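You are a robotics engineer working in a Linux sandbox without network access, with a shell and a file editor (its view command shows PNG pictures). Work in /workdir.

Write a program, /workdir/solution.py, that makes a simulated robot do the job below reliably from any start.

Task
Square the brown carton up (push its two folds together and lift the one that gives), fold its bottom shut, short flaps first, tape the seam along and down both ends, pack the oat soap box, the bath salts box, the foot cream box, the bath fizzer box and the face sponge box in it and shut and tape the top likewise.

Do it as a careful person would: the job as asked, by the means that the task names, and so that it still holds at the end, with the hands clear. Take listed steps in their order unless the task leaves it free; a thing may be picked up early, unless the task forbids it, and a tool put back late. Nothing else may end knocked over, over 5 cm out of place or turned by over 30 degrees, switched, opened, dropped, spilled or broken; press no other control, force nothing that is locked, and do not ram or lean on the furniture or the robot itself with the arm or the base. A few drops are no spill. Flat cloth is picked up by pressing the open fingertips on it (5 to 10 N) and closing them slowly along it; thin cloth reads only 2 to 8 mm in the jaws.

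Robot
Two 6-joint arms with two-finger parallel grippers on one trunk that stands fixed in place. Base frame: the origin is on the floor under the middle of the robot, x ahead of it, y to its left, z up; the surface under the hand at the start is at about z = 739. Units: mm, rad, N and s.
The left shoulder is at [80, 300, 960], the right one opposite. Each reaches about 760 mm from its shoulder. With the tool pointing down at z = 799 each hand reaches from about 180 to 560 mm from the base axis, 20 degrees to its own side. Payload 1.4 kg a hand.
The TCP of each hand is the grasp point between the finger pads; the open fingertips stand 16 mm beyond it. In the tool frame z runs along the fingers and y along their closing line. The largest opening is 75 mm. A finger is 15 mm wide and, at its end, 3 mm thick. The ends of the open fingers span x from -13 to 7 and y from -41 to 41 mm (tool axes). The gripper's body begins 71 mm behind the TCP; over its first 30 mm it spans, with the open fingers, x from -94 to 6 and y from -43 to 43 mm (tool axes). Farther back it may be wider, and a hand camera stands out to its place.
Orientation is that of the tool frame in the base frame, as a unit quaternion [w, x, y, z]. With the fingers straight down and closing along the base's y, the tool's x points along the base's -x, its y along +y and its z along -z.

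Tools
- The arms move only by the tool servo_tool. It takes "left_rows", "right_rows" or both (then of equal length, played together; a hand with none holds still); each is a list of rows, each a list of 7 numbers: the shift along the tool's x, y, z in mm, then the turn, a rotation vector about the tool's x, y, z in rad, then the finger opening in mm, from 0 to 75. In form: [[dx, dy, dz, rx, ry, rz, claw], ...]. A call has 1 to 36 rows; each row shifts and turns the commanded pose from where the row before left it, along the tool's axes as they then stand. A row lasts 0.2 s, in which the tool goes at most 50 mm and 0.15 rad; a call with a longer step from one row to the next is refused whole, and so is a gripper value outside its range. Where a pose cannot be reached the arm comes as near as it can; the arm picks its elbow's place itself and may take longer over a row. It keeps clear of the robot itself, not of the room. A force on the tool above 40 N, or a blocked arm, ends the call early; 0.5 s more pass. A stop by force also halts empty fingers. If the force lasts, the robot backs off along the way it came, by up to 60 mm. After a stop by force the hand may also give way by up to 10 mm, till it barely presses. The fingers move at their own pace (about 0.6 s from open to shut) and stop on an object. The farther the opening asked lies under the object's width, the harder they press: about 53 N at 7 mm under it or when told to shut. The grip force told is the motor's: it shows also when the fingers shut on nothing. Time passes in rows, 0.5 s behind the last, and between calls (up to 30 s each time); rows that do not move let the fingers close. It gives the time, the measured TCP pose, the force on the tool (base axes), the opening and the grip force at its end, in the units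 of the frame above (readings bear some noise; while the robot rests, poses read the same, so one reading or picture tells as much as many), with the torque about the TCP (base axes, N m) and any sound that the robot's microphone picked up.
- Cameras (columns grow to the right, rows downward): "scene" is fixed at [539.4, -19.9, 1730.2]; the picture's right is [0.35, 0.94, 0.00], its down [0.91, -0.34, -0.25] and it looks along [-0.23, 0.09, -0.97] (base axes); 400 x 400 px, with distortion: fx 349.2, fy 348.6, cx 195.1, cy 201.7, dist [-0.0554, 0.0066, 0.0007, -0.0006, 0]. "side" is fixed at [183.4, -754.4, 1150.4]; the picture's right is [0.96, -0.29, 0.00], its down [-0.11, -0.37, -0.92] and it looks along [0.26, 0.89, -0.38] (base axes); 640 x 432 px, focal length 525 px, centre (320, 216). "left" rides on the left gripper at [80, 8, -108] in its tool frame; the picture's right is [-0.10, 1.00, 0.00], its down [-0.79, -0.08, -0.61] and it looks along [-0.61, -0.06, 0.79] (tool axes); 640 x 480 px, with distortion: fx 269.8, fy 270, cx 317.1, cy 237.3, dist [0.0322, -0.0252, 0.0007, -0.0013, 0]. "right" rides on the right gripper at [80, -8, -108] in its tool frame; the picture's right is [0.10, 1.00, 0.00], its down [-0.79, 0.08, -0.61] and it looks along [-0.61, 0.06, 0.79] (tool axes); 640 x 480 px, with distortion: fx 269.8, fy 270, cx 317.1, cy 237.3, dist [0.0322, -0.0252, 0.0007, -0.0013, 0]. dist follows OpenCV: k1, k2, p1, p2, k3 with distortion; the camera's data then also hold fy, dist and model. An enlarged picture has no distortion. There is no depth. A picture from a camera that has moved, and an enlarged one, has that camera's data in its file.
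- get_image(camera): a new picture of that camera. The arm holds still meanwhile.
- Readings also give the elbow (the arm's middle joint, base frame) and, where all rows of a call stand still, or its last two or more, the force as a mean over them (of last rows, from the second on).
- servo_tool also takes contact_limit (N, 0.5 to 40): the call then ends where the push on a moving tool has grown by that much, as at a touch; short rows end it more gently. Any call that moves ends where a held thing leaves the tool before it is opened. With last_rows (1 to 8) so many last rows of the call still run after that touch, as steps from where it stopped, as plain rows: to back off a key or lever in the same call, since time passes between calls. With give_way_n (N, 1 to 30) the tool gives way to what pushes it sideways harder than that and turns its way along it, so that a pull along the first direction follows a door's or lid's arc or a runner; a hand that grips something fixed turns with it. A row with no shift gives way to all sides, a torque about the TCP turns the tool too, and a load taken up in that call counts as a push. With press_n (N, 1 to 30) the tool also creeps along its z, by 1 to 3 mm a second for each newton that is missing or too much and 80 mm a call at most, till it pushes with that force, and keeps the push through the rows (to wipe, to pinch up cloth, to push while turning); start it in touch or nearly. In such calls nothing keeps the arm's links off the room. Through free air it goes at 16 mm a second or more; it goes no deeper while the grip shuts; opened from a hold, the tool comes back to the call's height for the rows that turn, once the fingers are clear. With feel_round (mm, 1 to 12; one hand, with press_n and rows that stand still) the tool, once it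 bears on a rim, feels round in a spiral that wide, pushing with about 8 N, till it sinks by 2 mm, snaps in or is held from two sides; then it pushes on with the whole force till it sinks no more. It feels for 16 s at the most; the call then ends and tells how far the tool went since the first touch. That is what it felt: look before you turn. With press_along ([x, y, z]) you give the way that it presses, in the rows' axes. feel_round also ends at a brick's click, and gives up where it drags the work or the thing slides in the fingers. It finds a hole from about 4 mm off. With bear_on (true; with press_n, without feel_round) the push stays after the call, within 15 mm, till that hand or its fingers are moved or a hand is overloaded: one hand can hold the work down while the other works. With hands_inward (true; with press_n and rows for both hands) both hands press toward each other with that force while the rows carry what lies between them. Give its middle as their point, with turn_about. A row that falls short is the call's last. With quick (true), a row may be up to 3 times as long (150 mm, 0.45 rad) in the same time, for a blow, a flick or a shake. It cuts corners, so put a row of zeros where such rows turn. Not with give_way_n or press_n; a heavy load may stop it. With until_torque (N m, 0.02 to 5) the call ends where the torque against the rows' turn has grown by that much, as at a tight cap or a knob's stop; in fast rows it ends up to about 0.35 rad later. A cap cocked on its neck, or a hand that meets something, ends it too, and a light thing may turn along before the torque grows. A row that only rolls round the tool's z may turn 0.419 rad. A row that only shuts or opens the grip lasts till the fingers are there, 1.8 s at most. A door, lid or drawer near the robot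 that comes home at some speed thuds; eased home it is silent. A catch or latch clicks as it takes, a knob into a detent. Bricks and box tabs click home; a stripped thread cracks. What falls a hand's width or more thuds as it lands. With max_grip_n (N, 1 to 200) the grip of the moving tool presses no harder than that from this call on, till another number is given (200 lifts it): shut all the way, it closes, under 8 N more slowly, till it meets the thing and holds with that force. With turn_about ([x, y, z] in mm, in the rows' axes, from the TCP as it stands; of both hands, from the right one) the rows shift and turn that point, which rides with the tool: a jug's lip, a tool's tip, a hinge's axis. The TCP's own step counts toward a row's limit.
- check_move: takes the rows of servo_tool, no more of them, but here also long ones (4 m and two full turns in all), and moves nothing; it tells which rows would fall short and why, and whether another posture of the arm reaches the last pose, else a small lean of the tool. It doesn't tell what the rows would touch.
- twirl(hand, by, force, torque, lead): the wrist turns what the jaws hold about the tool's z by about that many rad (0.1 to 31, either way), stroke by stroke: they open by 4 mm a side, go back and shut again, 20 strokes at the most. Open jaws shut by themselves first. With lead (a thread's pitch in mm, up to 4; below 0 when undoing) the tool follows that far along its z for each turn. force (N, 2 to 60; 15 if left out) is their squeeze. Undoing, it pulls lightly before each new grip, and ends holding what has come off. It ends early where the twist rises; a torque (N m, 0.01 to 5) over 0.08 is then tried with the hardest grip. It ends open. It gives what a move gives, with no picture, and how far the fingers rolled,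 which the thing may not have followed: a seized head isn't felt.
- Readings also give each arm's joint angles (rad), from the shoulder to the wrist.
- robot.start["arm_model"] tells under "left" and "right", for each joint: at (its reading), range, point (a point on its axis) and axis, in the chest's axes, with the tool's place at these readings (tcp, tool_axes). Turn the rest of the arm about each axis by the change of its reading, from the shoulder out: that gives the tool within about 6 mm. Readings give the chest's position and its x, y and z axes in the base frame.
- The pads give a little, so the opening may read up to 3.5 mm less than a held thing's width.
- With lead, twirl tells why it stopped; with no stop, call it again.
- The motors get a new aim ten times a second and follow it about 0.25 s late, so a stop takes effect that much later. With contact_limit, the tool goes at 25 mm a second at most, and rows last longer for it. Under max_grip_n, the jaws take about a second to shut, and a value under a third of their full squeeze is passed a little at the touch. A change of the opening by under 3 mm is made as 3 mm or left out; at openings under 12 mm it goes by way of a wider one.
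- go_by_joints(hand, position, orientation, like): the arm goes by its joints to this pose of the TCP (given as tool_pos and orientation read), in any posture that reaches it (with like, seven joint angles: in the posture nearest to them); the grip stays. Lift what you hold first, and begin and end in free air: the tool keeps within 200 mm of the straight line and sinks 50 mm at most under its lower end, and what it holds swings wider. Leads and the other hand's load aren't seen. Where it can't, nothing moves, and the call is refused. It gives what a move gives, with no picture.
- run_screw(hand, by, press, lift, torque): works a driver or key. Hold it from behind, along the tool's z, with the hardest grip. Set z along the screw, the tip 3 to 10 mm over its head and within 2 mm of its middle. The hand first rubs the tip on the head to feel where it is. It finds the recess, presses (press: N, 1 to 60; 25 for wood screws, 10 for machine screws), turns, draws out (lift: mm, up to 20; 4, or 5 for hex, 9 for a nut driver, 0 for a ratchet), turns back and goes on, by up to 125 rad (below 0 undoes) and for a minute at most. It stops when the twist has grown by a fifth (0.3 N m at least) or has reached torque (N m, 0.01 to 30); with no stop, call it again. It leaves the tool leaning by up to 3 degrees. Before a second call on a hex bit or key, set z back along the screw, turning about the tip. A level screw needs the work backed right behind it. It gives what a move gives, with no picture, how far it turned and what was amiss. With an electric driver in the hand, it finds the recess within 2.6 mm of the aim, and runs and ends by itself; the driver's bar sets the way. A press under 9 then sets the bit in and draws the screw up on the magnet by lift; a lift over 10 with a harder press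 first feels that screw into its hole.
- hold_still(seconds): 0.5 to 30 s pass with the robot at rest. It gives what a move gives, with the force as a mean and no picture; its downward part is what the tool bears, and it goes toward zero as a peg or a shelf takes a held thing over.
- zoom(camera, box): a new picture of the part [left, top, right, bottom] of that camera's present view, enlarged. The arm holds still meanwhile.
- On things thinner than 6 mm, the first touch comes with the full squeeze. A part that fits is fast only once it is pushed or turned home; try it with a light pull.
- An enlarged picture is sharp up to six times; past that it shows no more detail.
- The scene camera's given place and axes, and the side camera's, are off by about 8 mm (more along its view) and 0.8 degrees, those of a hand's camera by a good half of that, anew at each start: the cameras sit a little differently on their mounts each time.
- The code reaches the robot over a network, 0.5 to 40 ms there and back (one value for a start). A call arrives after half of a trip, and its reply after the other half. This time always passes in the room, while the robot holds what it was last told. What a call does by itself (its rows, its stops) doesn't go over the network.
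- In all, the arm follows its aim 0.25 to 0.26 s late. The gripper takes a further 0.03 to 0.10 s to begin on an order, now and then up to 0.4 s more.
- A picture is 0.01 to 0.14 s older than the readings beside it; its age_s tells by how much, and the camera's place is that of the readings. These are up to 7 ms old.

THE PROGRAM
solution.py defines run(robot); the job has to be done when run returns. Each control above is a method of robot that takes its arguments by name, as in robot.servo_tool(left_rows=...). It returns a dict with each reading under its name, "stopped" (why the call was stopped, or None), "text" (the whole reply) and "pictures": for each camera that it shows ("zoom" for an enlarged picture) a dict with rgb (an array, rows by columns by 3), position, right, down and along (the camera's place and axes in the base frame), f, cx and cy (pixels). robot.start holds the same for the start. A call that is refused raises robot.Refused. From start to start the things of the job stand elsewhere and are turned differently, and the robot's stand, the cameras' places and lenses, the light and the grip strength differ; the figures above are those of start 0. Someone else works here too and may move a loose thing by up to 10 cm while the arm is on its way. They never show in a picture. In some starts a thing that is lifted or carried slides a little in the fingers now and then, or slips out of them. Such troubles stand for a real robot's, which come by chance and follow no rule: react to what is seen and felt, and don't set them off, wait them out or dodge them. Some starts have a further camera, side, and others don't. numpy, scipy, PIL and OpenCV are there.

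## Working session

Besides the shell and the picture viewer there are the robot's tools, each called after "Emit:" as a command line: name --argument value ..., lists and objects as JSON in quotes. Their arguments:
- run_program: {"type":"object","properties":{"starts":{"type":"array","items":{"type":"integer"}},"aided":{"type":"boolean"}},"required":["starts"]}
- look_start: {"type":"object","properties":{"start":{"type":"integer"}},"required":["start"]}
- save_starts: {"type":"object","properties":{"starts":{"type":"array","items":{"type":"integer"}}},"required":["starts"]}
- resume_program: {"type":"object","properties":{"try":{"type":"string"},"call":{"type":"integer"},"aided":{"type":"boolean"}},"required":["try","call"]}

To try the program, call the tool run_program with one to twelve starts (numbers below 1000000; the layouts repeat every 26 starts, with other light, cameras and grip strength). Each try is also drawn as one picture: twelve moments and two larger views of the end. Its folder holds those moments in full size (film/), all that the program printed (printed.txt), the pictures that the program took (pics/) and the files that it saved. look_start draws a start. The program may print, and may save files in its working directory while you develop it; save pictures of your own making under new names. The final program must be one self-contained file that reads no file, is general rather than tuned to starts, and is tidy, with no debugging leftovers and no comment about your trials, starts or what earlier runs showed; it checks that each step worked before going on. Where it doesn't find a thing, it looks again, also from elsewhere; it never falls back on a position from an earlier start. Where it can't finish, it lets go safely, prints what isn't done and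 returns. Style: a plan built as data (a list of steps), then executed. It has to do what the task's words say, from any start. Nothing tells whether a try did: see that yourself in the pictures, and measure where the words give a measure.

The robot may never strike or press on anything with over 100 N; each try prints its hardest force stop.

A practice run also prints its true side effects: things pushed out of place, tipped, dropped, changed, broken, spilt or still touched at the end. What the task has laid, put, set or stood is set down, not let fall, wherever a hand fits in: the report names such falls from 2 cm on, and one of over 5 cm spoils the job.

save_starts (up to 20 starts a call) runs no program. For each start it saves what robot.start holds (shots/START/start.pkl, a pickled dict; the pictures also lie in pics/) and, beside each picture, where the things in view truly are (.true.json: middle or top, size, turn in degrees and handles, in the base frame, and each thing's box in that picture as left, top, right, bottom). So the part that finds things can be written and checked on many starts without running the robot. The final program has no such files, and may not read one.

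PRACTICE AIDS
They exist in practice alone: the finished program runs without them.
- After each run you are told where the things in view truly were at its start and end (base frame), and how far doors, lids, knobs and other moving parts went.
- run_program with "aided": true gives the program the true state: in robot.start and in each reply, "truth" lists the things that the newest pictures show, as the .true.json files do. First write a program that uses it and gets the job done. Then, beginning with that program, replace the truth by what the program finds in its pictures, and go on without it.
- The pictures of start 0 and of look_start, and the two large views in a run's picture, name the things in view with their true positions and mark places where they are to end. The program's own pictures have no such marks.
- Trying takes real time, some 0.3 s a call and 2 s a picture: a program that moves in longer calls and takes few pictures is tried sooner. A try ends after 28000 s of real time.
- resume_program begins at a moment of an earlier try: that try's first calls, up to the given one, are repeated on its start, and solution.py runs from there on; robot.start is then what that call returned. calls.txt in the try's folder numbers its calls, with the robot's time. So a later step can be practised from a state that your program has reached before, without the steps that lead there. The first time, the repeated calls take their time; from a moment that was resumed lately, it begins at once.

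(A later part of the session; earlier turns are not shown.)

```bash
cd /workdir && cat src/c_vision.py
```

```text
from b_motion import *

# ---------------------------------------------------------------- pictures


class View:
    """A picture, the camera's pose, and the balls of the arms that may hide things in it."""

    def __init__(self, camera, picture, balls):
        self.camera = camera
        self.rgb = np.asarray(picture["rgb"], np.uint8)
        self.given = self.pose = Pose(picture["position"], axes(picture["along"], picture["right"]))
        self.focal = vec(picture["f"], picture.get("fy", picture["f"]))
        self.centre = vec(picture["cx"], picture["cy"])
        self.distortion = vec(*picture.get("dist", np.zeros(5)))
        self.size = vec(*self.rgb.shape[1::-1])
        self.balls, self.free = balls, None

    def masked(self):
        """Work out how far the sight is free in each cell of 8 by 8 pixels."""
        grid = np.mgrid[4:self.size[0]:8, 4:self.size[1]:8].T
        centres, radii = self.pose.inverse() @ self.balls[:, :3], self.balls[:, 3] + 7
        along = self.rays(grid.reshape(-1, 2)) @ centres.T
        hit = (norm(centres) ** 2 - along ** 2 < radii ** 2) & (along > radii)
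        self.free = np.where(hit, along, 1e5).min(1).reshape(grid.shape[:2])
        return self

    def rays(self, pixels):
        """Unit rays in the camera's axes."""
        flat = ((pixels - self.centre) / self.focal)[:, None]
        flat = cv2.undistortPoints(flat, np.eye(3), self.distortion)[:, 0]
        return unit(np.column_stack([flat, np.ones(len(flat))]))

    def pixels(self, points):
        x, y, z = np.moveaxis(self.pose.inverse() @ points, -1, 0)
        x, y = x / np.maximum(z, 1), y / np.maximum(z, 1)
        k1, k2, p1, p2, k3 = self.distortion
        r2 = np.minimum(x * x + y * y, 3)
        gain = 1 + r2 * (k1 + r2 * (k2 + r2 * k3)) + np.clip(2 * p1 * y + 2 * p2 * x, -0.1, 0.1)
        return np.stack([x * gain + p2 * r2, y * gain + p1 * r2], -1) * self.focal + self.centre

    def sees(self, points):
        pixels = self.pixels(points)
        cell = (np.clip(pixels, 0, self.size - 5) // 8).astype(int)
        inside = ((pixels > 2) & (pixels < self.size - 3)).all(-1)
        return inside & (norm(points - self.pose.p) < self.free[cell[..., 1], cell[..., 0]])

    def colours(self, points):
        return sample(self.rgb, self.pixels(points))


def sample(image, pixels):
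    """The image's values at an array of (column, row)."""
    shape = pixels.shape[:-1]
    flat = np.resize(np.clip(pixels, -9, 9999), (int(np.prod(shape)) // 1000 + 1, 1000, 2))
    values = cv2.remap(image, flat.astype(np.float32), None, cv2.INTER_LINEAR,
                       borderMode=cv2.BORDER_REPLICATE)
    return values.reshape(-1, *image.shape[2:])[:int(np.prod(shape))].reshape(shape + image.shape[2:])


def ground(low, high, z, step):
    """A level grid of points."""
    x, y = np.mgrid[low[0]:high[0]:step, low[1]:high[1]:step]
    return np.dstack([x, y, np.full(x.shape, z)])


# ---------------------------------------------------------------- calibration

def features(view, height):
    """Rays and descriptors of the marks in a picture, and in its likeness from straight above."""
    sift = cv2.SIFT_create(2000, contrastThreshold=0.008, edgeThreshold=8)
    grid = ground((150, -650), (850, 650), height, 1.25)
    seen = cv2.erode(view.sees(grid).astype(np.uint8), np.ones((9, 9)))
    clear = np.kron(view.free > 2000, np.ones((8, 8))).astype(np.uint8)
    pixels, descriptors = [np.zeros((0, 2))], [np.zeros((0, 128), np.float32)]
    for image, mask in ((view.rgb, clear), (view.colours(grid), seen)):
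        keys, found = sift.detectAndCompute(cv2.cvtColor(image, cv2.COLOR_RGB2GRAY), mask)
        if keys:
            at = np.array([key.pt for key in keys]) - 0.25
            pixels.append(at if mask is clear else view.pixels(sample(grid, at)))
            descriptors.append(np.sqrt(found / found.sum(1, keepdims=True)))
    return view.rays(np.vstack(pixels)), np.vstack(descriptors)


def matches(views, height):
    """Marks seen in two views: both views' numbers and both rays."""
    found = [features(view, height) for view in views]
    pairs = []
    for i, j in itertools.combinations(range(len(views)), 2):
        (rays_i, marks_i), (rays_j, marks_j) = found[i], found[j]
        base = views[j].pose.p - views[i].pose.p
        if norm(base) < 40:
            continue
        alike = marks_i @ marks_j.T
        a = np.flatnonzero(alike.argmax(0)[alike.argmax(1)] == np.arange(len(alike)))
        b = alike[a].argmax(1)
        second = np.where(rays_j[b] @ rays_j.T < cos(1), alike[a], 0).max(1)
        skew = np.cross(rays_i[a] @ views[i].pose.R.T, rays_j[b] @ views[j].pose.R.T) @ unit(base)
        good = (1 - alike[a, b] < 0.6 * (1 - second)) & (np.abs(skew) < 0.2)
        a, b = rays_i[a[good]], rays_j[b[good]]
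        pairs.append((np.full(len(a), i), np.full(len(a), j), a, b))
    return [np.concatenate(part) for part in zip(*pairs)]


def adjust(errors, spread, scales, x=None):
    """Robust least squares for numbers that are expected to lie within their spread of zero."""
    x = np.zeros(len(spread)) if x is None else x
    steps = np.diag(spread)[spread > 0]
    for scale in scales:
        e = errors(x)
        slopes = np.array([errors(x + 0.001 * step) - e for step in steps]) / 0.001
        weighted = slopes / (1 + (e / scale) ** 2) ** 2 / scale ** 2
        x = x - np.linalg.solve(weighted @ slopes.T + np.eye(len(steps)),
                                weighted @ e + x[spread > 0] / spread[spread > 0]) @ steps
    return x


def nudge(numbers):
    return Pose(numbers[:3], cv2.Rodrigues(numbers[3:])[0])


class Eyes:
    """The cameras. For each it keeps the given mount and how the true one differs from that."""

    HOME = vec(0, 0.3, 1.58, 1.26, 1.57, 0)

    def __init__(self, rig):
        self.rig = rig
        first = {c: self.view(c, rig.robot.start["pictures"][c]) for c in ("scene", *SIDE)}
        self.scene = first["scene"]
        self.mounts = {h: rig.read_pose(h).inverse() @ first[h].given for h in SIDE}
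        self.slips = {c: Pose() for c in first}

    def view(self, camera, picture):
        rig = self.rig
        balls = [arm.balls(rig.angles(h), round(rig.width(h)))[0] for h, arm in rig.arms.items()]
        return View(camera, picture, np.vstack(balls))

    def angles(self, view):
        return joints(view.camera, view.given @ self.mounts[view.camera].inverse())[0]

    def look(self, camera, at=None, span=400):
        """A new view; with a point to look at, an enlarged one about so many mm wide."""
        if at is None:
            picture = self.rig.robot.get_image(camera=camera)["pictures"][camera]
        else:
            half = int(min(span / 2 * self.scene.focal[0] / norm(at - self.scene.pose.p),
                           *self.scene.size / 2))
            u, v = np.clip(self.scene.pixels(at), half, self.scene.size - half).astype(int).tolist()
            box = [u - half, v - half, u + half, v + half]
            picture = self.rig.robot.zoom(camera=camera, box=box)["pictures"]["zoom"]
        view = self.view(camera, picture)
        if camera in SIDE:
            view.pose = self.rig.arms[camera].pose_at(self.angles(view)) @ self.mounts[camera]
        view.pose = view.pose @ self.slips[camera]
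        return view.masked()

    def peer(self, hand, target, distance, slants=(0, 35), near=()):
        """Point a hand's camera at a target, at a slant from the vertical within a range."""
        mount = self.mounts[hand]

        def over(R):
            sight = R @ mount.R @ unit((0, -0.35, 1))
            if cos(slants[1]) <= -sight[2] <= cos(slants[0]):
                return {hand: [Aim(Pose(target - sight * distance - R @ mount.p, R), 75, ZERO, near)]}

        paths = self.rig.best(over, zip(TURNS), least=0.05)[2]
        if paths:
            self.rig.travel(hand, paths[hand][0])
        else:
            self.rig.park(hand)

    def watch(self, target, span=440):
        """Views of a place from the scene camera and, from beside its sight, the empty hands."""
        way = self.scene.pose.p - target
        sight = Block(Pose(target + way / 2, axes(way, EX)), vec(span / 3, span / 3, norm(way) / 2))
        hands = [h for h, arm in self.rig.arms.items() if not arm.load.weight]
        for h in sorted(hands, key=lambda h: norm(self.rig.pose(h).p - target)):
            self.peer(h, target, span, (30, 65), [sight])
        return [self.look("scene", target, span), *map(self.look, hands)]

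    def calibrate(self, views, height):
        """Correct arms, cameras and views so that the views agree.

        Gives the table's height and the places of the marks that were seen twice.
        """
        i, j, rays_i, rays_j = matches(views, height)
        angles = [self.angles(v) if v.camera in SIDE else None for v in views]
        spread = np.concatenate([[12], [4, 4, 8] + [0.008] * 3, [2.5, 2.5, 5, 0.004, 0.004, 0.004] * 2,
                                 [0.008, 0.012, 0.025, 0.06, 0.03, 0.06] * 2, ([3] * 3 + [0.01] * 3) * 2,
                                 [0.002] * 6 * len(views)])

        def unpack(x):
            parts = x[1:].reshape(-1, 6)
            self.slips = dict(zip(("scene", *SIDE), map(nudge, parts[:3])))
            for (h, arm), offsets, base in zip(self.rig.arms.items(), parts[3:5], parts[5:7]):
                home, bent = forward(h, [self.HOME, self.HOME + offsets])[0]
                arm.offsets, arm.base = offsets, Pose(home) @ nudge(base) @ Pose(-bent)
            for view, q, play in zip(views, angles, parts[7:]):
                c = view.camera
                pose = view.given if q is None else self.rig.arms[c].pose_at(q + play) @ self.mounts[c]
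                view.pose = pose @ self.slips[c]
            return np.array([v.pose.p for v in views]), np.array([v.pose.R for v in views])

        def meet(x):
            """How far (pixels) each pair of rays is from meeting, and from doing so on the table."""
            p, R = unpack(x)
            a, b = np.einsum("nij,nj->ni", R[i], rays_i), np.einsum("nij,nj->ni", R[j], rays_j)
            normal, by_a, by_b = np.cross(a, b), np.cross(p[j] - p[i], a), np.cross(p[j] - p[i], b)
            far_a, far_b = ((by * normal).sum(1) / norm(normal) ** 2 for by in (by_b, by_a))
            points = (p[i] + far_a[:, None] * a + p[j] + far_b[:, None] * b) / 2
            return (400 * (by_a * b).sum(1) / np.hypot(norm(by_a), norm(by_b)),
                    400 * (points[:, 2] - height - x[0]) * norm(normal) / np.hypot(far_a, far_b), points)

        x = adjust(lambda x: meet(x)[0], spread * (np.arange(len(spread)) < 43), (60, 30, 15, 8, 4, 3))
        x = adjust(lambda x: meet(x)[0], spread, (4, 2, 1.5), x)
        apart, _, points = meet(x)
        good = np.abs(apart) < 1.5
        level = good & (np.abs(points[:, 2] - height) < 35)
        if level.sum() < 100:
            raise Failed("the cameras find too few marks in common")
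        x[0] = np.percentile(points[level, 2], 25) - height
        used = np.concatenate([good, level])
        x = adjust(lambda x: np.concatenate(meet(x)[:2])[used], spread, (1.5, 1, 1, 1), x)
        points = meet(x)[2]
        self.x = x  # DEV
        for h, arm in self.rig.arms.items():
            arm.aim = arm.aim._replace(pose=arm.pose_at(joints(h, arm.command)[0]))
        self.scene.pose = self.scene.given @ self.slips["scene"]
        return height + x[0], points[good]
```

```bash
cd /workdir && cat src/d_find.py
```

```text
from c_vision import *

# ---------------------------------------------------------------- finding things

Tint = namedtuple("Tint", "red blue width")
Tint.__doc__ = "The logarithms of red and of blue over green, and how far the hue may stray."
Gift = namedtuple("Gift", "size tint")
WOOD, RED = Tint(0.3, -0.55, 0.13), Tint(1.15, -0.15, 0.35)
GIFTS = {"oat soap box": Gift(vec(82, 52, 32), Tint(0.2, -0.85, 0.12)),
         "bath salts box": Gift(vec(90, 50, 38), Tint(-0.85, 0.0, 0.18)),
         "foot cream box": Gift(vec(115, 36, 32), Tint(0.36, 0.56, 0.2)),
         "bath fizzer box": Gift(vec(50, 50, 40), Tint(0.64, -0.64, 0.13)),
         "face sponge box": Gift(vec(55, 45, 30), Tint(-0.46, -0.48, 0.2))}
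HUB, HANDLE = vec(-105, 60, 26), vec(-230, 33, 0)


def tones(view):
    return np.log(cv2.GaussianBlur(view.rgb.astype(np.float32), None, 0.8) + 4)


@functools.lru_cache(maxsize=32)
def likeness(view, tint):
    """How near each pixel is to a tint, with the picture's colour cast judged by the wood."""
    red, green, blue = cv2.split(tones(view))
    colour = red - green + 1j * (blue - green)
    wood, wanted = complex(*WOOD[:2]), complex(*tint[:2])
    woody = colour[np.abs(colour / wood - 1) < 0.4] / wood
    if len(woody) > colour.size / 10:
        colour -= 1j * wood * np.median(woody.imag)
    share = colour / wanted
    apart = ((share.real - 1) / np.where(share.real > 1, 0.9, 0.5)) ** 2 + (share.imag * abs(wanted) / tint.width) ** 2
    return np.float32(1 / (1 + apart ** 3))


def consensus(views, tint, points, screens=()):
    """The mean likeness of the points to a tint, and the number of views that show them."""
    seen = np.array([in_sight(view, points, screens) for view in views])
    like = np.array([sample(likeness(view, tint), view.pixels(points)) for view in views])
    return (like * seen).sum(0) / np.maximum(seen.sum(0), 1), seen.sum(0)


def level(x, y, z, yaw):
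    return Pose((x, y, z), turn(UP, yaw))


@functools.lru_cache(maxsize=None)
def rim(*half):
    """The ends of short stretches along the edges of a block."""
    ends = []
    for axis in np.flatnonzero(half):
        count = math.ceil(half[axis] / 13)
        step = np.eye(3)[axis] * half[axis] / count
        places = [np.unique([-h, h]) for h in half]
        places[axis] = step[axis] * np.arange(1 - count, count, 2)
        ends += [(p - step, p + step) for p in itertools.product(*places)]
    return np.array(ends)


def stretches(blocks):
    return np.vstack([block.pose @ rim(*block.half) for block in blocks])


def in_sight(view, points, blocks):
    free = view.sees(points)
    for block in blocks:
        eye, way = block.pose.inverse() @ view.pose.p, (points - view.pose.p) @ block.pose.R + 1e-9
        half = np.maximum(block.half - 1, 0.01) * np.sign(way)
        enter, leave = ((-half - eye) / way).max(-1), ((half - eye) / way).min(-1)
        free &= (enter > leave) | (leave < 0) | ((1 - enter) * norm(way) < 3)
    return free


class Tracer:
    """Lays the edges of blocks over those in some views."""

    def __init__(self, views, tint=None, screens=()):
        self.views, self.screens, self.fields = views, list(screens), []
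        for view in views:
            if tint:
                image = cv2.morphologyEx(likeness(view, tint), cv2.MORPH_CLOSE, np.ones((5, 5)))
                if tint is not WOOD:
                    image[ndimage.binary_erosion(ndimage.binary_fill_holes(image > 0.5))] = 1
                image = cv2.GaussianBlur(image, None, 1)[..., None] / 3
            else:
                image = tones(view) / 1.7
            down, right = np.gradient(image, axis=(0, 1))
            doubled = np.square(right + 1j * down).sum(-1)
            slope = np.sqrt(np.abs(doubled)).astype(np.float32) + 1e-6
            field = doubled / slope / np.hypot(cv2.dilate(slope, np.ones((5, 5))), 0.025)
            self.fields.append(np.dstack([field.real, field.imag]).astype(np.float32))

    def shown(self, blocks):
        """Each view, its edge field, its pixels to a mm, and the stretches that it shows."""
        ends = stretches(blocks)
        for view, field in zip(self.views, self.fields):
            chosen = in_sight(view, ends.mean(1), blocks + self.screens) & view.sees(ends).all(1)
            chosen &= norm(np.diff(view.pixels(ends), axis=1))[:, 0] > 3
            if chosen.any():
                yield view, field, view.focal[0] / norm(ends.mean((0, 1)) - view.pose.p), chosen

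    @staticmethod
    def response(field, ends, count):
        """How much of an edge runs between each two pixels."""
        a, b = ends[..., 0, :], ends[..., 1, :]
        x, y = np.moveaxis(unit(b - a + 1e-6), -1, 0)
        mean = sum(sample(field, a + (b - a) * (k + 0.5) / count) for k in range(count)) / count
        return mean[..., 0] * (y * y - x * x) - mean[..., 1] * 2 * x * y

    def search(self, shape, pose, reach, yaws, step=6, keep=3):
        """The best few poses within reach of a guess, for shape(pose)."""
        shifts = ground((-reach, -reach), (reach + 1, reach + 1), 0, step)
        scores, blurred = np.zeros((len(yaws), *shifts.shape[:2])), {}
        for score, yaw in zip(scores, yaws):
            blocks = shape(Pose(pose.p, turn(UP, yaw) @ pose.R))
            for view, field, scale, chosen in self.shown(blocks):
                if view not in blurred:
                    blur = 0.5 * step * scale
                    blurred[view] = math.hypot(blur, 1.3) * (cv2.GaussianBlur(field, None, blur)
                                                             - cv2.GaussianBlur(field, None, 4 * blur))
                ends = stretches(blocks)[chosen] + shifts[:, :, None, None]
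                score += (self.response(blurred[view], view.pixels(ends), 2)
                          * view.sees(ends.mean(-2))).sum(-1)
        peaks = np.argwhere(scores == ndimage.maximum_filter(scores, 5))
        peaks = sorted(peaks, key=lambda k: -scores[tuple(k)])[:keep]
        return [Pose(pose.p + shifts[i, j], turn(UP, yaws[k]) @ pose.R) for k, i, j in peaks]

    def snap(self, blocks, reach):
        """For the stretches in each view, the nearest clear edge within so many mm."""
        ends = stretches(blocks)
        for view, field, scale, chosen in self.shown(blocks):
            pixels = view.pixels(ends[chosen])
            normal = unit(pixels[:, 1] - pixels[:, 0])[:, ::-1] * (1, -1)
            offsets = np.linspace(-1, 1, 2 * int(2 * reach * scale) + 3)[:, None]
            moved = pixels + (offsets[..., None] * normal * reach * scale)[:, :, None]
            response = self.response(field, moved, 6)
            best = (response * (1 - 0.4 * offsets ** 2)).argmax(0), np.arange(len(pixels))
            yield view, chosen, moved[best].mean(1), normal / scale, np.maximum(response[best], 0)

    def support(self, blocks, part=slice(None)):
        """The clearness of the edges along all shown stretches of the blocks, or of a part of them."""
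        owner = np.concatenate([np.full(len(rim(*b.half)), k) for k, b in enumerate(blocks)])
        wanted = np.isin(owner, np.arange(len(blocks))[part])
        return np.concatenate([[0]] + [clear[wanted[chosen]] for _, chosen, _, _, clear in self.snap(blocks, 3)])

    def refine(self, shape, spread, reaches=(8, 6, 4, 3)):
        """The numbers with which the edges of shape(numbers) fit best."""
        x = np.zeros(len(spread))
        for reach in reaches:
            found = list(self.snap(shape(x), reach))

            def errors(x):
                middles = stretches(shape(x)).mean(1)
                return np.concatenate([[0]] + [((view.pixels(middles[chosen]) - at) * normal).sum(1)[clear > 0.25]
                                               for view, chosen, at, normal, clear in found])

            x = adjust(errors, vec(*spread), (reach, 0.7 * reach), x)
        return x

    def locate(self, shape, guess, reach, yaws, step=6):
        """The level pose near a guess that fits shape(pose) best, and its support."""
        found = []
        for rough in self.search(shape, guess, reach, yaws, step):
            def placed(x):
                return Pose(rough.p + (x[0], x[1], 0), turn(UP, x[2]) @ rough.R)
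            found.append(placed(self.refine(lambda x: shape(placed(x)), (8, 8, 6))))
        best = max(found, key=lambda pose: self.support(shape(pose)).sum())
        return best, self.support(shape(best)).mean()


def solid(size):
    return lambda pose: [Block(pose, vec(*size) / 2)]


def gun_shape(gun):
    """The red parts of the tape gun: its handle and the rim of its hub."""
    hub = [Block(gun @ level(*HUB, a) @ Pose(34.5 * EX), 9 * EY) for a in range(0, 360, 30)]
    return [Block(gun @ Pose(HANDLE), vec(62, 9.7, 14.5))] + hub


def find_table(views, z):
    """The least rectangle round all wood that is seen at a height."""
    points = ground((0, -1000), (1100, 900), z, 5)
    like, seen = consensus(views, WOOD, points)
    labels, _ = ndimage.label(ndimage.binary_opening(like > 0.5, iterations=2))
    wood = points[labels == 1 + np.bincount(labels.ravel(), minlength=2)[1:].argmax()]
    if len(wood) < 4000:
        raise Failed("the table is not in sight")
    bare = points[(like < 0.3) & (seen > 0)]

    def bounds(yaw):
        R = turn(UP, yaw)
        low, high = np.percentile(wood @ R, (0.1, 99.9), axis=0)
        return Block(Pose(R @ (low + high) / 2 - 50 * UP, R), (high - low) / 2 + 50 * UP)

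    def misfit(block):
        return (np.abs(block.pose.inverse() @ bare) < block.half)[:, :2].all(1).sum()

    return min(map(bounds, range(-40, 50)), key=misfit)


def spot(views, tint, area, height, size, screens=()):
    """Where over an area most of a tint is seen at a height, and how much."""
    points = area.pose @ ground(-area.half, area.half, area.half[2] + height, 5)
    like = ndimage.uniform_filter(consensus(views, tint, points, screens)[0], int(size / 5))
    return points.reshape(-1, 3)[like.argmax()], like.max()


def find_gift(views, area, gift, tray, screens):
    """A box that lies on an area, on the tray where there is one."""
    place, amount = spot(views, gift.tint, area, 4 + gift.size[2] / 2, 30, screens)
    if amount > 0.3:
        on_tray = not tray or (np.abs(tray.pose.inverse() @ place) < tray.half)[:2].all()
        guess = Pose(place + (7 * on_tray - 4) * UP)
        pose, support = Tracer(views, gift.tint, screens).locate(solid(gift.size), guess, 60, range(0, 180, 10))
        return Block(pose, gift.size / 2) if support > 0.25 else None


def find_gun(views, table):
    place, amount = spot(views, RED, table, 35 + HUB[2], 55)
    if amount > 0.4:
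        hub, support = Tracer(views, RED).locate(lambda hub: gun_shape(hub @ Pose(-HUB)), Pose(place),
                                                 12, range(-180, 180, 3))
        return hub @ Pose(-HUB) if support > 0.25 else None


def find_tray(views, size, guess):
    pose, _ = Tracer(views, WOOD).locate(solid(size), guess, 48, range(0, 180, 4))
    return solid(size)(pose)[0]


def find_leaflet(views, table):
    sheet = solid((298, 420, 0))
    guess = table.pose @ Pose(table.half * (-1, 1, 1) + (500, -550, 130), turn(EY, -60))
    for reach, swing in ((80, 12), (200, 40)):
        pose, support = Tracer(views).locate(sheet, guess, reach, range(-swing, swing + 1, 4), 10)
        if support > 0.55:
            break
    return Block(pose, vec(150, 212, 3))


def find_flat(views, guess, reach):
    tracer = Tracer(views)
    for reach, swing in ((reach, reach // 12 * 4), (200, 60)):
        pose, support = tracer.locate(flat_shape, guess, reach, range(-swing, swing + 1, 4), 8)
        if support > 0.45 and tracer.support(flat_shape(pose), [1, 2]).mean() > 0.4:
            return pose


def flat_shape(flat):
    """The flat carton and the two slots between its upper flaps."""
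    slots = [Block(flat @ Pose((-35, s * 88, 4)), 37 * EY) for s in (-1, 1)]
    return [Block(flat, vec(186, 126, 4))] + slots


class Carton(namedtuple("Carton", "pose flaps below skew", defaults=((0,) * 4, 0, 0))):
    """The squared carton. Its x runs along the long walls, its z to the end that is worked on.

    The flaps there go round from +x (short, long, short, long), in degrees inward;
    below is the angle of those at the other end, and skew how far it is from square.
    """

    @property
    def top(self):
        return self.pose @ Pose(51 * UP)

    def bounds(self):
        low, high = 54 if self.below else 126, 54 + 72 * cos(min(90, *np.abs(self.flaps)))
        return Block(self.pose @ Pose(UP * (high - low) / 2), vec(114, 79, (high + low) / 2))

    def panels(self):
        """Four walls, four flaps at the end that is worked on, four at the other."""
        short = turn(UP, -self.skew)
        sides = [Pose(112 * EX, short), level(*short @ EY * 77, 90)]
        sides = [self.pose @ level(0, 0, 0, yaw) @ side for yaw in (0, 180) for side in sides]
        halves = [vec(0, 77, 47), vec(0, 112, 51)] * 2
        panels = list(map(Block, sides, halves))
        for s, angles in ((1, self.flaps), (-1, [self.below] * 4)):
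            for side, half, angle in zip(sides, halves, angles):
                hinge = side @ Pose(s * half[2] * UP, turn(EY, -s * angle))
                panels.append(Block(hinge @ Pose(s * 37.5 * UP), vec(0, half[1] - 3, 37.5)))
        return panels


def find_carton(tracer, guess, reach):
    """The carton that fits best near a guess, and how clearly its edges show."""
    def bent(carton, k, angle):
        return carton._replace(flaps=(*carton.flaps[:k], angle, *carton.flaps[k + 1:]))

    def merit(carton):
        return (tracer.support(carton.panels()) - 0.3).sum() - np.abs(np.subtract(carton.flaps, guess.flaps)).sum() / 40

    def refined(carton):
        def changed(x):
            return Carton(Pose(carton.pose.p + (x[0], x[1], 0), turn(UP, x[2]) @ carton.pose.R),
                          tuple(carton.flaps + x[4:]), carton.below, carton.skew + x[3])
        return changed(tracer.refine(lambda x: changed(x).panels(), (8, 8, 5, 3, 3, 3, 3, 3)))

    swing = reach // 12 * 4
    poses = tracer.search(lambda pose: guess._replace(pose=pose).panels(), guess.pose, reach,
                          range(-swing, swing + 1, 4), 8)
    carton = max((refined(guess._replace(pose=pose)) for pose in poses), key=merit)
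    for k in (1, 3, 0, 2):
        carton = max((bent(carton, k, angle) for angle in (carton.flaps[k], *range(-15, 106, 5))), key=merit)
    carton = refined(carton)
    return carton, tracer.support(carton.panels()).mean()
```

```bash
cd /workdir && cat src/e_paths.py
```

```text
from d_find import *

# ---------------------------------------------------------------- paths of the hands
# Each function gives {hand: [aims]}; the first aim of a path is clear of the work.


def tip_aim(frame, point, R, grip=0, force=ZERO, near=()):
    """An aim for the fingertips, with place, axes and force given in a frame."""
    return Aim(frame @ tip_at(vec(*point), R), grip, frame.R @ force, near)


def leaning(hand, point, lean):
    """Tool axes that point down and lean away from the hand's shoulder."""
    return turn(UP, heading(point - SHOULDER * (1, SIDE[hand], 1))) @ turn(EY, -lean) @ DOWN


def sliding(body, course, hand, point, out, force, lean, tilt):
    """One of two fingertips that lead a body through some poses; it bears on a point of a side."""
    def aim(at, gap, lift, push):
        normal = at.R @ out
        R = turn(np.cross(UP, normal), tilt) @ leaning(hand, at @ point, lean)
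        near = [body._replace(pose=at @ course[0].inverse() @ body.pose)]
        return Aim(tip_at(at @ point + gap * normal + lift * UP, R), 0, -push * normal, near)

    steps = [(course[0], 30, 50, 0), (course[0], 12, 0, 0), *((at, 0, 0, force) for at in course)]
    return {hand: [aim(*step) for step in steps + [(course[-1], 12, 0, 0), (course[-1], 30, 50, 0)]]}


def squaring(flat, lean, ahead, along):
    """Down beside both folds, into them, up with the right one, and on till the carton is square."""
    table = flat @ Pose((-75, along, -7))
    paths = {}
    for h, s in SIDE.items():
        def aim(point, force=ZERO, ahead=ahead):
            return tip_aim(table, point, axes(vec(s * sin(lean), ahead, -cos(lean)), -EY), 0, force)

        fold, down = vec(75 - 188 * s, 0, 2), -UP * (h == "left")
        paths[h] = [aim(fold + (-12 * s, 0, 70)), aim(fold - 10 * s * EX, -2 * UP),
                    aim(fold, 4 * s * EX + 2 * down), aim(fold, 17 * s * EX + 3 * down)]
        for angle, force in ((10, 17), (22, 17), (35, 17), (50, 11), (70, 8), (90, 7)):
            corner = vec(112 + 150 * cos(angle), 0, 4 + 150 * sin(angle))
            across = force * unit(corner + 110 * EX)
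            paths[h].append(aim(fold, across[0] * EX + 2 * down) if h == "left"
                            else aim(corner, -across, ahead + angle / 400))
    return paths


def overbending(flat, square):
    """Press the raised corner on, far past square, so that the creases set."""
    def aim(angle, down, left, lift=0):
        shift = flat.R @ (150 * cos(angle), 0, 150 * sin(angle) - 150 + lift)
        return Aim(square.pose + shift, 0, -flat.R @ (left, 0, down))

    return {"right": [aim(92, 8, 3), aim(105, 10, 2.5), aim(120, 9, 2.5), aim(136, 8, 2.5),
                      *(aim(angle, 0, 0, 5) for angle in (135, 120, 105, 90)), aim(80, 0, 0, 45)]}


def flap_grasp(carton, side, bend, swing, flip):
    """The tool pose that holds a long flap by its faces."""
    flap = carton @ Pose((0, 77 * side, 51), turn(EX, side * bend))
    z = turn(EY, swing) @ -UP
    return flap @ Pose(62 * UP, axes(z, flip * np.cross(z, EY)))


def standing(first, last, foot, hand, swing, flip):
    """Take the upper long flap of the lying carton and tip it up about its far foot edge."""
    def aim(pose, bend, grip):
        return Aim(flap_grasp(pose, -1, bend, swing, flip), grip)

    before = aim(first + -15 * UP, -22, 70)._replace(near=Carton(first + -15 * UP, (0, 0, 0, -22)).panels()[4:8])
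    edge = Pose((0, 79, -foot))
    path = [Aim(before.pose + first.R @ (0, -17, 42), 70), before, aim(first, -22, 20), aim(first, -22, 0)]
    for t in np.linspace(0, 1, 7)[1:]:
        place = (first @ edge).toward(last @ edge, min(1, 1.5 * t)).p
        path.append(aim(Pose(place, first.toward(last, t).R) @ edge.inverse(), max(-22, 44 * t - 44), 0))
    return {hand: path + [Aim(path[-1].pose, 40), Aim(path[-1].pose.back(55), 40)]}


def short_folding(carton, hand, ahead, twist):
    """The slanted back of the fingers starts a short flap; their tips then press it far in."""
    s, path, near = SIDE[hand], [], Carton(carton.pose).panels()[5:8:2]
    for angle in (-10, 0, 15, 30, 45, 60, 80, 100, 120, 140):
        lean = np.interp(angle, (12, 62), (5 - abs(twist) / 10, 36))
        z = np.tan(np.radians([-s * lean, -np.interp(angle, (30, 100), (ahead, 0)), -45]))
        R = turn(UP, twist) @ axes(z, s * EX)
        hinge, back = vec(110 * s, 0, -4), R @ (-sin(42), 0, -cos(42))
        out, normal = vec(-s * sin(angle), 0, cos(angle)), vec(s * cos(angle), 0, sin(angle))
        point = hinge + np.interp(angle, (30, 60), (50, 55)) * out + 2 * normal
        if back @ normal < 0:
            point = hinge + 75 * out + 2 * normal - np.interp(angle, (0, 30), (36, 26)) * back
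            normal = unit((s * back[2], 0, -s * back[0]))
        path.append(tip_aim(carton.top, point + 4 * normal, R, 0, -normal * np.clip(angle / 5, 0, 6), near))
    return {hand: [Aim(path[0].pose + carton.pose.R @ (40 * s, 0, 25), 0)] + path}


def roof_slope(R):
    """The angle from upright of the shut fingers' side that faces -x."""
    corners = np.array([(x, y, -87) for x in (-78, 6) for y in (-18, 18)]) @ R.T
    return np.degrees(np.arctan2(-corners[:, 0], corners[:, 2])).max()


ROOFS = [(R, roof_slope(R)) for R in TURNS if 56 < roof_slope(R) < 68]


def long_folding(carton, side, hand, roof):
    """Fold one long flap in under the sloping side of the fingers."""
    R, slope = roof
    hinge = carton.top @ level(0, 77 * side, 0, 90 * side)
    yields = 85 if carton.flaps[2 + side] > 30 else 0
    other = carton.top @ Pose((0, -77 * side, 0), turn(EX, -side * yields)) @ Pose(37 * UP)
    near = [Block(other, vec(112, 2, 38)), Block(carton.pose, vec(114, 79, 47))]

    def aim(angle, force):
        out, face = vec(-sin(angle), 0, cos(angle)), max(angle, slope)
        point, normal = 45 * out, vec(cos(face), 0, sin(face))
        if angle < slope:
            point = 75 * out + np.interp(angle, (0, 55), (20, 30)) * vec(sin(slope), 0, -cos(slope))
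        return tip_aim(hinge, point + 5 * normal, R, 0, -force * unit(normal + 0.7 * UP),
                       near if angle < 80 else ())

    path = [aim(*step) for step in ((0, 0), (15, 10), (35, 9), (55, 10), (70, 13), (88, 14), (60, 0))]
    return {hand: [Aim(path[0].pose + 60 * UP, 0), *path, Aim(path[-1].pose + hinge.R @ (25, 0, 70), 0)]}


def holding(top, lean, middle=0):
    """One open finger on each long flap presses both shut."""
    R = axes(vec(-sin(lean), 0, -cos(lean)), EX)
    course = ((1, 100, 75, 0), (1, 66, 75, 0), (1, 45, 75, 3), (0.5, 25, 65, 8), (0, 4, 50, 17))
    return {"left": [tip_aim(top, (55, share * middle, z), R, grip, -force * UP)
                     for share, z, grip, force in course]}


def steadying(top, along, R):
    """The left fingertips press on the far edge of the shut carton, beside the gun's way."""
    near = [Block(top @ Pose(-51 * UP), vec(114, 79, 52))]
    course = (((along, -105, 50), 0), ((along, -56, 20), 0), ((along, -56, 5), 15))
    return {"left": [tip_aim(top, point, R, 0, -force * UP, near) for point, force in course]}


GUN_BALLS = np.array([(0, 0, z, 13) for z in (-18, 0, 18)] + [(-12, 22, z, 10) for z in (-18, 18)]
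                     + [(HUB[0] + 29 * cos(a), HUB[1] + 29 * sin(a), 0, 28) for a in range(0, 360, 45)]
                     + [(-45, 12, 0, 26)] + [(x, HANDLE[1], 0, 17) for x in range(-170, -290, -28)], float)


def gun_grasp(lean, flip):
    return Pose((-202 - 9 * flip, HANDLE[1], 0), axes(vec(sin(lean), 0, -cos(lean)), -flip * EX))


TAPING_GRASP = gun_grasp(8, -1)


def gun_load(grasp):
    gun = grasp.inverse()
    return Load(np.column_stack([gun @ GUN_BALLS[:, :3], GUN_BALLS[:, 3]]), 4.6, gun @ (-125, 45, -3), gun.p)


Stroke = namedtuple("Stroke", "first last normal")
Stroke.__doc__ = "A run of the roller's middle between two (x, z, lean of the gun) over a face of the carton."
STRIP = [Stroke((-126, -58, 5), (-126, -6, 5), -EX), Stroke((-102, 15, 5), (-10, 15, 5), UP),
         Stroke((-18, 15, 5), (103, 15, 56), UP), Stroke((126, -9, 56), (126, -58, 56), EX)]
TEAR = (150, 45, 56)


def gun_aim(top, place, force=ZERO):
    x, z, lean = place
    gun = Pose((x, 0, z), axes(EY, vec(-sin(lean), 0, -cos(lean))))
    return Aim(top @ gun @ TAPING_GRASP, 0, top.R @ force)


Slot = namedtuple("Slot", "side height")
Slot.__doc__ = "Where a box is let go: toward which long wall of the carton, and how far over its floor."
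FLOOR, BRIM = -45, 126


def facings(box):
    """A box in each of its turns in which the jaws span its y."""
    turned = [Block(box.pose @ level(0, 0, 0, 90 * k), box.half[[k % 2, 1 - k % 2, 2]]) for k in (0, 2, 1, 3)]
    return [box for box in turned if box.half[1] < 30]


def gift_grasp(half, tilt, cant=0):
    """The tool pose on a box, tilted about the jaws' line and canted about the box's length."""
    R = turn(EX, cant) @ turn(EY, tilt) @ axes(-UP, EX)
    return tip_at(vec(-1.4 * tilt if abs(tilt) < 10 else 6 * sin(tilt), 0, half[2] - 19), R)


def gift_load(half, grasp):
    corners = np.array(list(itertools.product(*zip(8 - half, half - 8))))
    return Load(np.column_stack([grasp.inverse() @ corners, np.full(8, 10)]), 1, grasp.inverse().p, TIP)


def picking(box, hand, grasp, near):
    pose, wide = box.pose @ grasp, 2 * box.half[1] + 20
    return {hand: [Aim(pose + 60 * UP, wide, ZERO, near), Aim(pose, wide, ZERO, near)]}


def entering(carton, hand, pose, hang, entry):
    """Down between the flaps to a tool pose in the carton; over them the tool leans outward by entry."""
    near = [Block(at, half + (2, 3, 0)) for at, half in carton.panels()[:8]]

    def aim(z, inward, lean):
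        at = carton.pose @ (pose + (0, -inward * pose.p[1], z - pose.p[2]))
        return Aim(Pose(at.p, leaning(hand, at.p, lean) @ leaning(hand, at.p, 0).T @ at.R), 0, ZERO, near)

    return {hand: [aim(BRIM + hang + 22, 0.3, entry), aim(BRIM - 5, 0.3, 0.6 * entry),
                   aim(BRIM - 55, 0.3, 0.15 * entry), aim(pose.p[2] + 15, 0, 0), aim(pose.p[2], 0, 0)]}


def placing(carton, half, slot, hand, tilt, lean, yaw, entry):
    box = Pose((0, slot.side * (24 + 1.15 * lean), FLOOR + slot.height + half[2]),
               turn(EX, slot.side * lean) @ turn(UP, yaw))
    return entering(carton, hand, box @ gift_grasp(half, tilt), 2 * half[2] + half[0] * sin(entry), entry)


def spreading(carton, across, hand, yaw, entry):
    """The shut fingers go down between the two outer boxes."""
    return entering(carton, hand, tip_at(vec(0, across, FLOOR + 23), turn(UP, yaw) @ DOWN), 20, entry)
```

```bash
cd /workdir && sed -n 1,330p src/f_job.py
```

```text
from e_paths import *

# ---------------------------------------------------------------- the job

SURVEY = [(-0.03, 0.13, 2.53, -0.35, 1.13, 1.62), (-0.01, 0.46, 1.95, 0.53, 0.68, 1.43),
          (1.0, 0.56, 0.96, 1.33, 1.82, 1.69), (0.84, 0.83, 0.83, 1.18, 1.72, -0.83),
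          (0.89, -0.08, 2.62, 0, 2.41, -1.8), (0.24, 0.25, 1.26, 1.36, 1.21, -1.45)]
EASY = 0.25
MOVES = sorted((0.08 * any((x, y, yaw)) + math.hypot(x, y, 2 * yaw) / 3000, x, y, yaw)
               for x in range(-180, 181, 30) for y in range(-240, 241, 40) for yaw in range(-80, 81, 8))
SWINGS = sorted(range(-72, 73, 12), key=abs)
Ways = namedtuple("Ways", "make options load", defaults=(NO_LOAD,))
Ways.__doc__ = "The paths make(*option) that would do a thing, with this load in the right hand."


def ways(make, *choices, load=NO_LOAD):
    return Ways(make, list(itertools.product(*choices)), load)


class Job:
    packed = ()  # DEV

    def __init__(self, robot):
        self.rig = Rig(robot)
        self.eyes = Eyes(self.rig)
        self.table = self.height = self.flat = self.carton = self.gun = self.gun_home = None
        self.gifts = {}

    def note(self, *what, **how):  # DEV
        pass  # DEV

    # ------------------------------------------------------------ looking

    def survey(self):
        rig, eyes, height = self.rig, self.eyes, 739
        rig.blocks = {"table": Block(Pose((900, 0, 750)), vec(750, 1200, 80)),
                      "leaflet": Block(Pose((800, 0, 850)), vec(240, 900, 400)),
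                      "wall": Block(Pose((400, 580, 1000)), vec(900, 200, 900))}
        rig.park("right", "left")
        views = [eyes.look("scene", vec(520, y, height), 560) for y in (-330, 0, 330)]
        more = []
        for h, target in (("left", vec(500, 330, height)), ("right", vec(430, -520, height))):
            for q in SURVEY:
                rig.travel(h, Aim(tool_pose(h, q), 75))
                more.append(eyes.look(h))
            eyes.peer(h, target, 390)
            views.append(eyes.look(h))
            rig.park(h)
            views.append(eyes.look(h))
        self.height = eyes.calibrate(views + more, height)[0]
        self.note("survey", views=views + more)  # DEV
        self.table = table = find_table(views + more, self.height)
        rig.blocks = {"table": table, "leaflet": find_leaflet(views, table),
                      "wall": Block(table.pose @ Pose((0, table.half[1] + 200, 0)), vec(1500, 200, 1500))}
        self.see_gun(views)
        self.gun_home = self.gun
        for name in GIFTS:
            self.see_gift(name, views)
        gifts = np.mean([pose.p for pose in self.gifts.values()], 0)
        for name, size, (x, y, _) in (("gift tray", (190, 280, 12), gifts),
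                                      ("tape tray", (170, 335, 12), self.gun @ (-140, 50, 0))):
            rig.blocks[name] = find_tray(views, size, Pose((x, y, self.height + 6)))
        x, y, _ = (gifts + self.gun @ HANDLE) / 2
        self.flat = level(x, y, self.height + 7, heading(self.gun @ HUB - gifts))
        self.see_flat(views)

    def see_gun(self, views):
        self.gun = find_gun(views, self.table)
        self.mark_gun()

    def mark_gun(self):
        self.rig.blocks["gun"] = Block(self.gun @ Pose((-75, 51, 0)), vec(87, 64, 29))
        self.rig.blocks["handle"] = Block(self.gun @ Pose(HANDLE), vec(63, 11, 16))

    def see_gift(self, name, views):
        self.gifts[name] = find_gift(views, self.table, GIFTS[name], self.gun @ HUB)
        self.rig.blocks[name] = Block(self.gifts[name], GIFTS[name].size / 2)

    def see_flat(self, views=None):
        self.flat = find_flat(views or self.eyes.watch(self.flat.p, 500), self.flat, 120)
        self.rig.blocks["carton"] = flat_shape(self.flat)[0]

    def expect(self, carton):
        self.carton = carton
        self.rig.blocks["carton"] = carton.bounds()

    # ------------------------------------------------------------ choosing

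    def rate(self, ways, ignore=(), **limits):
        arm = self.rig.arms["right"]
        load, arm.load = arm.load, ways.load
        best = self.rig.best(ways.make, ways.options, ("carton", "other arm", *ignore), **limits)
        arm.load = load
        return best

    def choose(self, purpose, ways, ignore=()):
        ease, option, paths = self.rate(ways, ignore, least=-0.15, enough=EASY + 0.1)
        self.note(purpose, ease=ease, option=option)  # DEV
        if not paths:
            raise Failed("the arms have no room for " + purpose)
        return paths

    def room(self, block, own="carton"):
        """How far a block on the table is from the table's edge and from other things."""
        points = stretches([block]).mean(1)
        inside = (self.table.half - np.abs(self.table.pose.inverse() @ points))[:, :2].min()
        balls = np.column_stack([points, np.full(len(points), 8)])
        others = [b for name, b in self.rig.blocks.items() if name not in ("table", own)]
        return min(inside, *(block_gap(balls, other) for other in others + ROBOT_BLOCKS))

    def station(self, pose, space, needs, best=-0.3):
        """A pose near this one with room for space(pose), where all of needs(pose) can be done."""
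        found = pose
        for cost, x, y, yaw in MOVES:
            least = best + cost
            if least >= EASY:
                break
            at = Pose(pose.p + (x, y, 0), turn(UP, yaw) @ pose.R)
            ease = min(EASY, *(self.room(block) / 80 for block in space(at)))
            for need in needs(at) if ease > least else ():
                ease = min(ease, self.rate(need, ["table"], enough=ease, least=least)[0])
                if ease <= least:
                    break
            if ease > least:
                best, found = ease - cost, at
        self.note("station", ease=best, option=(*found.p[:2], heading(found.R[:, 0]), found is pose or norm(found.p - pose.p)))  # DEV
        return found, best

    def approach(self, paths):
        """Bring the hands to the first aims of their paths, and an idle one out of the way."""
        rig = self.rig
        for h in SIDE:
            if h not in paths and not rig.arms[h].load.weight:
                rig.park(h)
        for h, path in paths.items():
            rig.travel(h, path[0])

    def follow(self, paths, first=1, last=None, **options):
        self.rig.move({h: path[first:last] for h, path in paths.items()}, **options)

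    # ------------------------------------------------------------ squaring

    @staticmethod
    def squarings(flat):
        def whole(*option):
            paths = squaring(flat, *option)
            return {h: path[1:3] + path[6::3] for h, path in paths.items()}
        return ways(whole, (42, 36, 30), (0.2, 0, 0.4), (0, -20, 20))

    @staticmethod
    def reachings(lying):
        def reach(hand, swing, flip):
            pose = flap_grasp(lying.pose + -15 * UP, -1, -22, swing, flip)
            return {hand: [Aim(pose + lying.pose.R @ (0, -17, 42), 70), Aim(pose, 70)]}
        return Ways(reach, [(h, swing, 1 if swing > 0 else -1) for h in SIDE for swing in SWINGS])

    @staticmethod
    def slidings(body, course, point, out, force):
        return [ways(functools.partial(sliding, body, course, h, point + s * out * (body.half + 3), s * out, force),
                     (10, 25, 40, 55), (0, 30, 45, 55)) for h, s in SIDE.items()]

    def slide(self, body, pose, goal, grips, force):
        """Slide a body toward a goal by the best of some pairs of points; gives where it should be."""
        for share in (1, 0.6, 0.3):
            course = [pose.toward(goal, t) for t in np.linspace(0, share, 5)]
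            pairs = [[self.rate(way, ["table"], enough=EASY + 0.1)
                      for way in self.slidings(body, course, *grip, force)] for grip in grips]
            left, right = max(pairs, key=lambda pair: min(pair[0][0], pair[1][0], EASY))
            self.note("slide", option=(share, left[:2], right[:2]))  # DEV
            if min(left[0], right[0]) > 0:
                paths = {**left[2], **right[2]}
                self.approach(paths)
                self.follow(paths, speed=12)
                return course[-1]
        raise Failed("the arms have no room for moving the carton")

    def slide_flat(self):
        goal, _ = self.station(self.flat, lambda at: [Block(at, vec(190, 100, 4)),
                                                   Block(at @ Pose((-150, 0, 45)), vec(80, 100, 5))],
                            lambda at: [self.squarings(at), self.reachings(squared(at))])
        if apart(goal, self.flat) < 1:
            return
        grips = [(along * np.cross(UP, out) - 4 * UP, out) for out in (-EX, EY, -EY) for along in (0, -50, 50, -95, 95)]
        self.flat = self.slide(flat_shape(self.flat)[0], self.flat, goal, grips, 5)
        self.see_flat()

    def square(self):
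        rig, flat = self.rig, self.flat
        option = self.rate(self.squarings(flat), ["table"], enough=0.2)[1]
        paths = squaring(flat, *option)
        self.approach(paths)
        self.follow(paths, 1, 2, speed=10, rest=2)
        felt = {h: (rig.pose(h).p - paths[h][1].pose.p) * UP for h in SIDE}
        paths = {h: [aim._replace(pose=aim.pose + felt[h]) for aim in path] for h, path in paths.items()}
        self.note("touch", option=option)  # DEV

        def go(k, lift, force=1):
            left, right = paths["left"][k], paths["right"][k]
            rig.move({"left": left, "right": Aim(right.pose + lift * UP, 0, force * right.force)}, 8, rest=1)
            return norm(rig.pose("right") @ TIP - rig.pose("left") @ TIP)

        lift = 5.5
        for _ in range(6):
            go(1, lift, 0)
            lag = lift + (paths["right"][1].pose @ TIP - rig.pose("right") @ TIP)[2]
            go(1, lift + lag, 0)
            if go(2, lift + lag) < 350 or (shut := go(3, lift)) < 335:
                self.note("slipped", option=lift, snap=None)  # DEV
                go(1, 20, 0)
                lift -= 2.5
                continue
            self.follow(paths, 4, 6, speed=8)
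            self.note("open", option=(lift, lag, shut, go(6, 0)), snap=None)  # DEV
            if go(6, 0) < shut - 8:
                break
            go(3, lift)
            lift += 1.5
        else:
            go(1, 20, 0)
            raise Failed("the carton's folds do not give")
        self.follow(paths, 7, speed=10)
        self.note("square", snap=flat.p)  # DEV
        onward = overbending(flat, Aim(rig.pose("right")))
        self.follow(onward, 0, 1, speed=6, rest=1)
        rig.shift("left", flat.R @ (-20, 0, 20))
        rig.shift("left", flat.R @ (-110, -40, 130))
        self.follow(onward, 1, 4, speed=10)
        self.note("over", snap=flat.p)  # DEV
        rig.wait(8)
        self.follow(onward, 4, speed=12)
        self.expect(squared(flat))
        self.see_carton()

    # ------------------------------------------------------------ standing and folding

    @staticmethod
    def short_foldings(carton):
        """The ways for each hand alone, and for both together."""
        one = functools.cache(functools.partial(short_folding, carton))
        left, right = (ways(functools.partial(one, h), (15, 30, 0, 40), (0, 15 * s, 30 * s)) for h, s in SIDE.items())
        return [left, right, ways(lambda a, b: {**left.make(*a), **right.make(*b)}, left.options, right.options)]

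    @staticmethod
    def long_foldings(carton, side):
        return ways(functools.partial(long_folding, carton, side), SIDE, ROOFS)

    def stand(self):
        lying = self.carton
        foot = 54 if lying.below else 126
        edge = Pose((0, 79, -foot))
        upright = level(*(lying.pose @ edge.p)[:2], self.height, heading(lying.pose.R[:, 0])) @ edge.inverse()

        def standings(at):
            return ways(functools.partial(standing, lying.pose, at, foot), SIDE,
                        SWINGS, (1, -1))

        goal, _ = self.station(upright + (lying.pose.p - upright.p) * (1, 1, 0),
                               lambda at: [lying._replace(pose=at).bounds()],
                               lambda at: [*self.short_foldings(Carton(at)), standings(at)])
        paths = self.choose("standing the carton up", standings(goal))
        self.approach(paths)
        self.follow(paths, 1, 4, rest=2)
        self.note("grip", snap=lying.pose.p)  # DEV
        self.follow(paths, 4, -2, speed=18)
        self.follow(paths, -2, -1, rest=2)
        self.follow(paths, -1)
        self.expect(lying._replace(pose=goal))
        self.see_carton()

    def bring(self, needs, space=lambda carton: [carton.bounds()]):
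        """Move the carton to where the hands can do what is needed."""
        for _ in range(3):
            carton = self.carton
            goal, _ = self.station(carton.pose, lambda at: space(carton._replace(pose=at)),
                                   lambda at: needs(carton._replace(pose=at)))
            if apart(goal, carton.pose) < 1:
                return
            grips = [(vec(0, along, 10 if carton.below else -22), EX) for along in (0, 45, -45)]
            if carton.below and abs(carton.pose.R[2, 2]) > 0.9:
                grips += [(along * EX, s * EY) for along in (0, 60, -60) for s in (1, -1)]
            force = 8 + len(self.packed) if carton.below else 2 + carton.flaps[0] / 22
            self.expect(carton._replace(pose=self.slide(carton.bounds(), carton.pose, goal, grips, force)))
            self.see_carton()

    def fold_short(self):
        self.bring(self.short_foldings)
        paths = self.choose("the short flaps", self.short_foldings(self.carton)[2])
        self.approach(paths)
        self.follow(paths, speed=10)
        self.note("in", snap=self.carton.pose.p)  # DEV
        self.rig.wait(15)
        self.rig.move({h: [Aim(aim.pose, 0) for aim in path[-2:3:-1]] for h, path in paths.items()}, 15)
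        self.expect(self.carton._replace(flaps=(90, 0, 90, 0)))
        self.rig.move({h: Aim(arm.aim.pose + 45 * UP, 0) for h, arm in self.rig.arms.items()})
        self.see_carton()

    @staticmethod
    def holdings(carton):
        right = [gun_aim(carton.top, place) for place in ((-156, -66, 5), *STRIP[1][:2])]
        return ways(lambda lean: {"right": right, "left": holding(carton.top, lean)["left"][::2]},
                    (35, 25, 45), load=gun_load(TAPING_GRASP))

    @staticmethod
    def steadyings(carton):
        right = [gun_aim(carton.top, place) for place in (*STRIP[2][:2], *STRIP[3][:2], TEAR)]

        def both(R, along):
            left = steadying(carton.top, along, R)["left"]
            return {"right": right, "left": left[:1] * 2 + left[2:] * 3}
        return [ways(lambda: {"right": right}, load=gun_load(TAPING_GRASP)),
                ways(both, INWARD, (50, 90), load=gun_load(TAPING_GRASP))]

    def closings(self, carton):
        alone, steadied = self.steadyings(carton)
        return [alone, self.holdings(carton), steadied, self.long_foldings(carton, 1),
                self.long_foldings(carton._replace(flaps=(90, 45, 90, 0)), -1)]

    def fold_long(self):
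        self.bring(self.closings)
        for side in (1, -1):
            paths = self.choose("a long flap", self.long_foldings(self.carton, side))
            self.approach(paths)
            self.follow(paths, 1, -1, speed=10)
            self.note("long", snap=self.carton.pose.p)  # DEV
            self.rig.wait(10)
            self.follow(paths, -1, speed=14)
            flaps = list(self.carton.flaps)
            flaps[2 - side] = 45
            self.expect(self.carton._replace(flaps=tuple(flaps)))
            self.see_carton()
```

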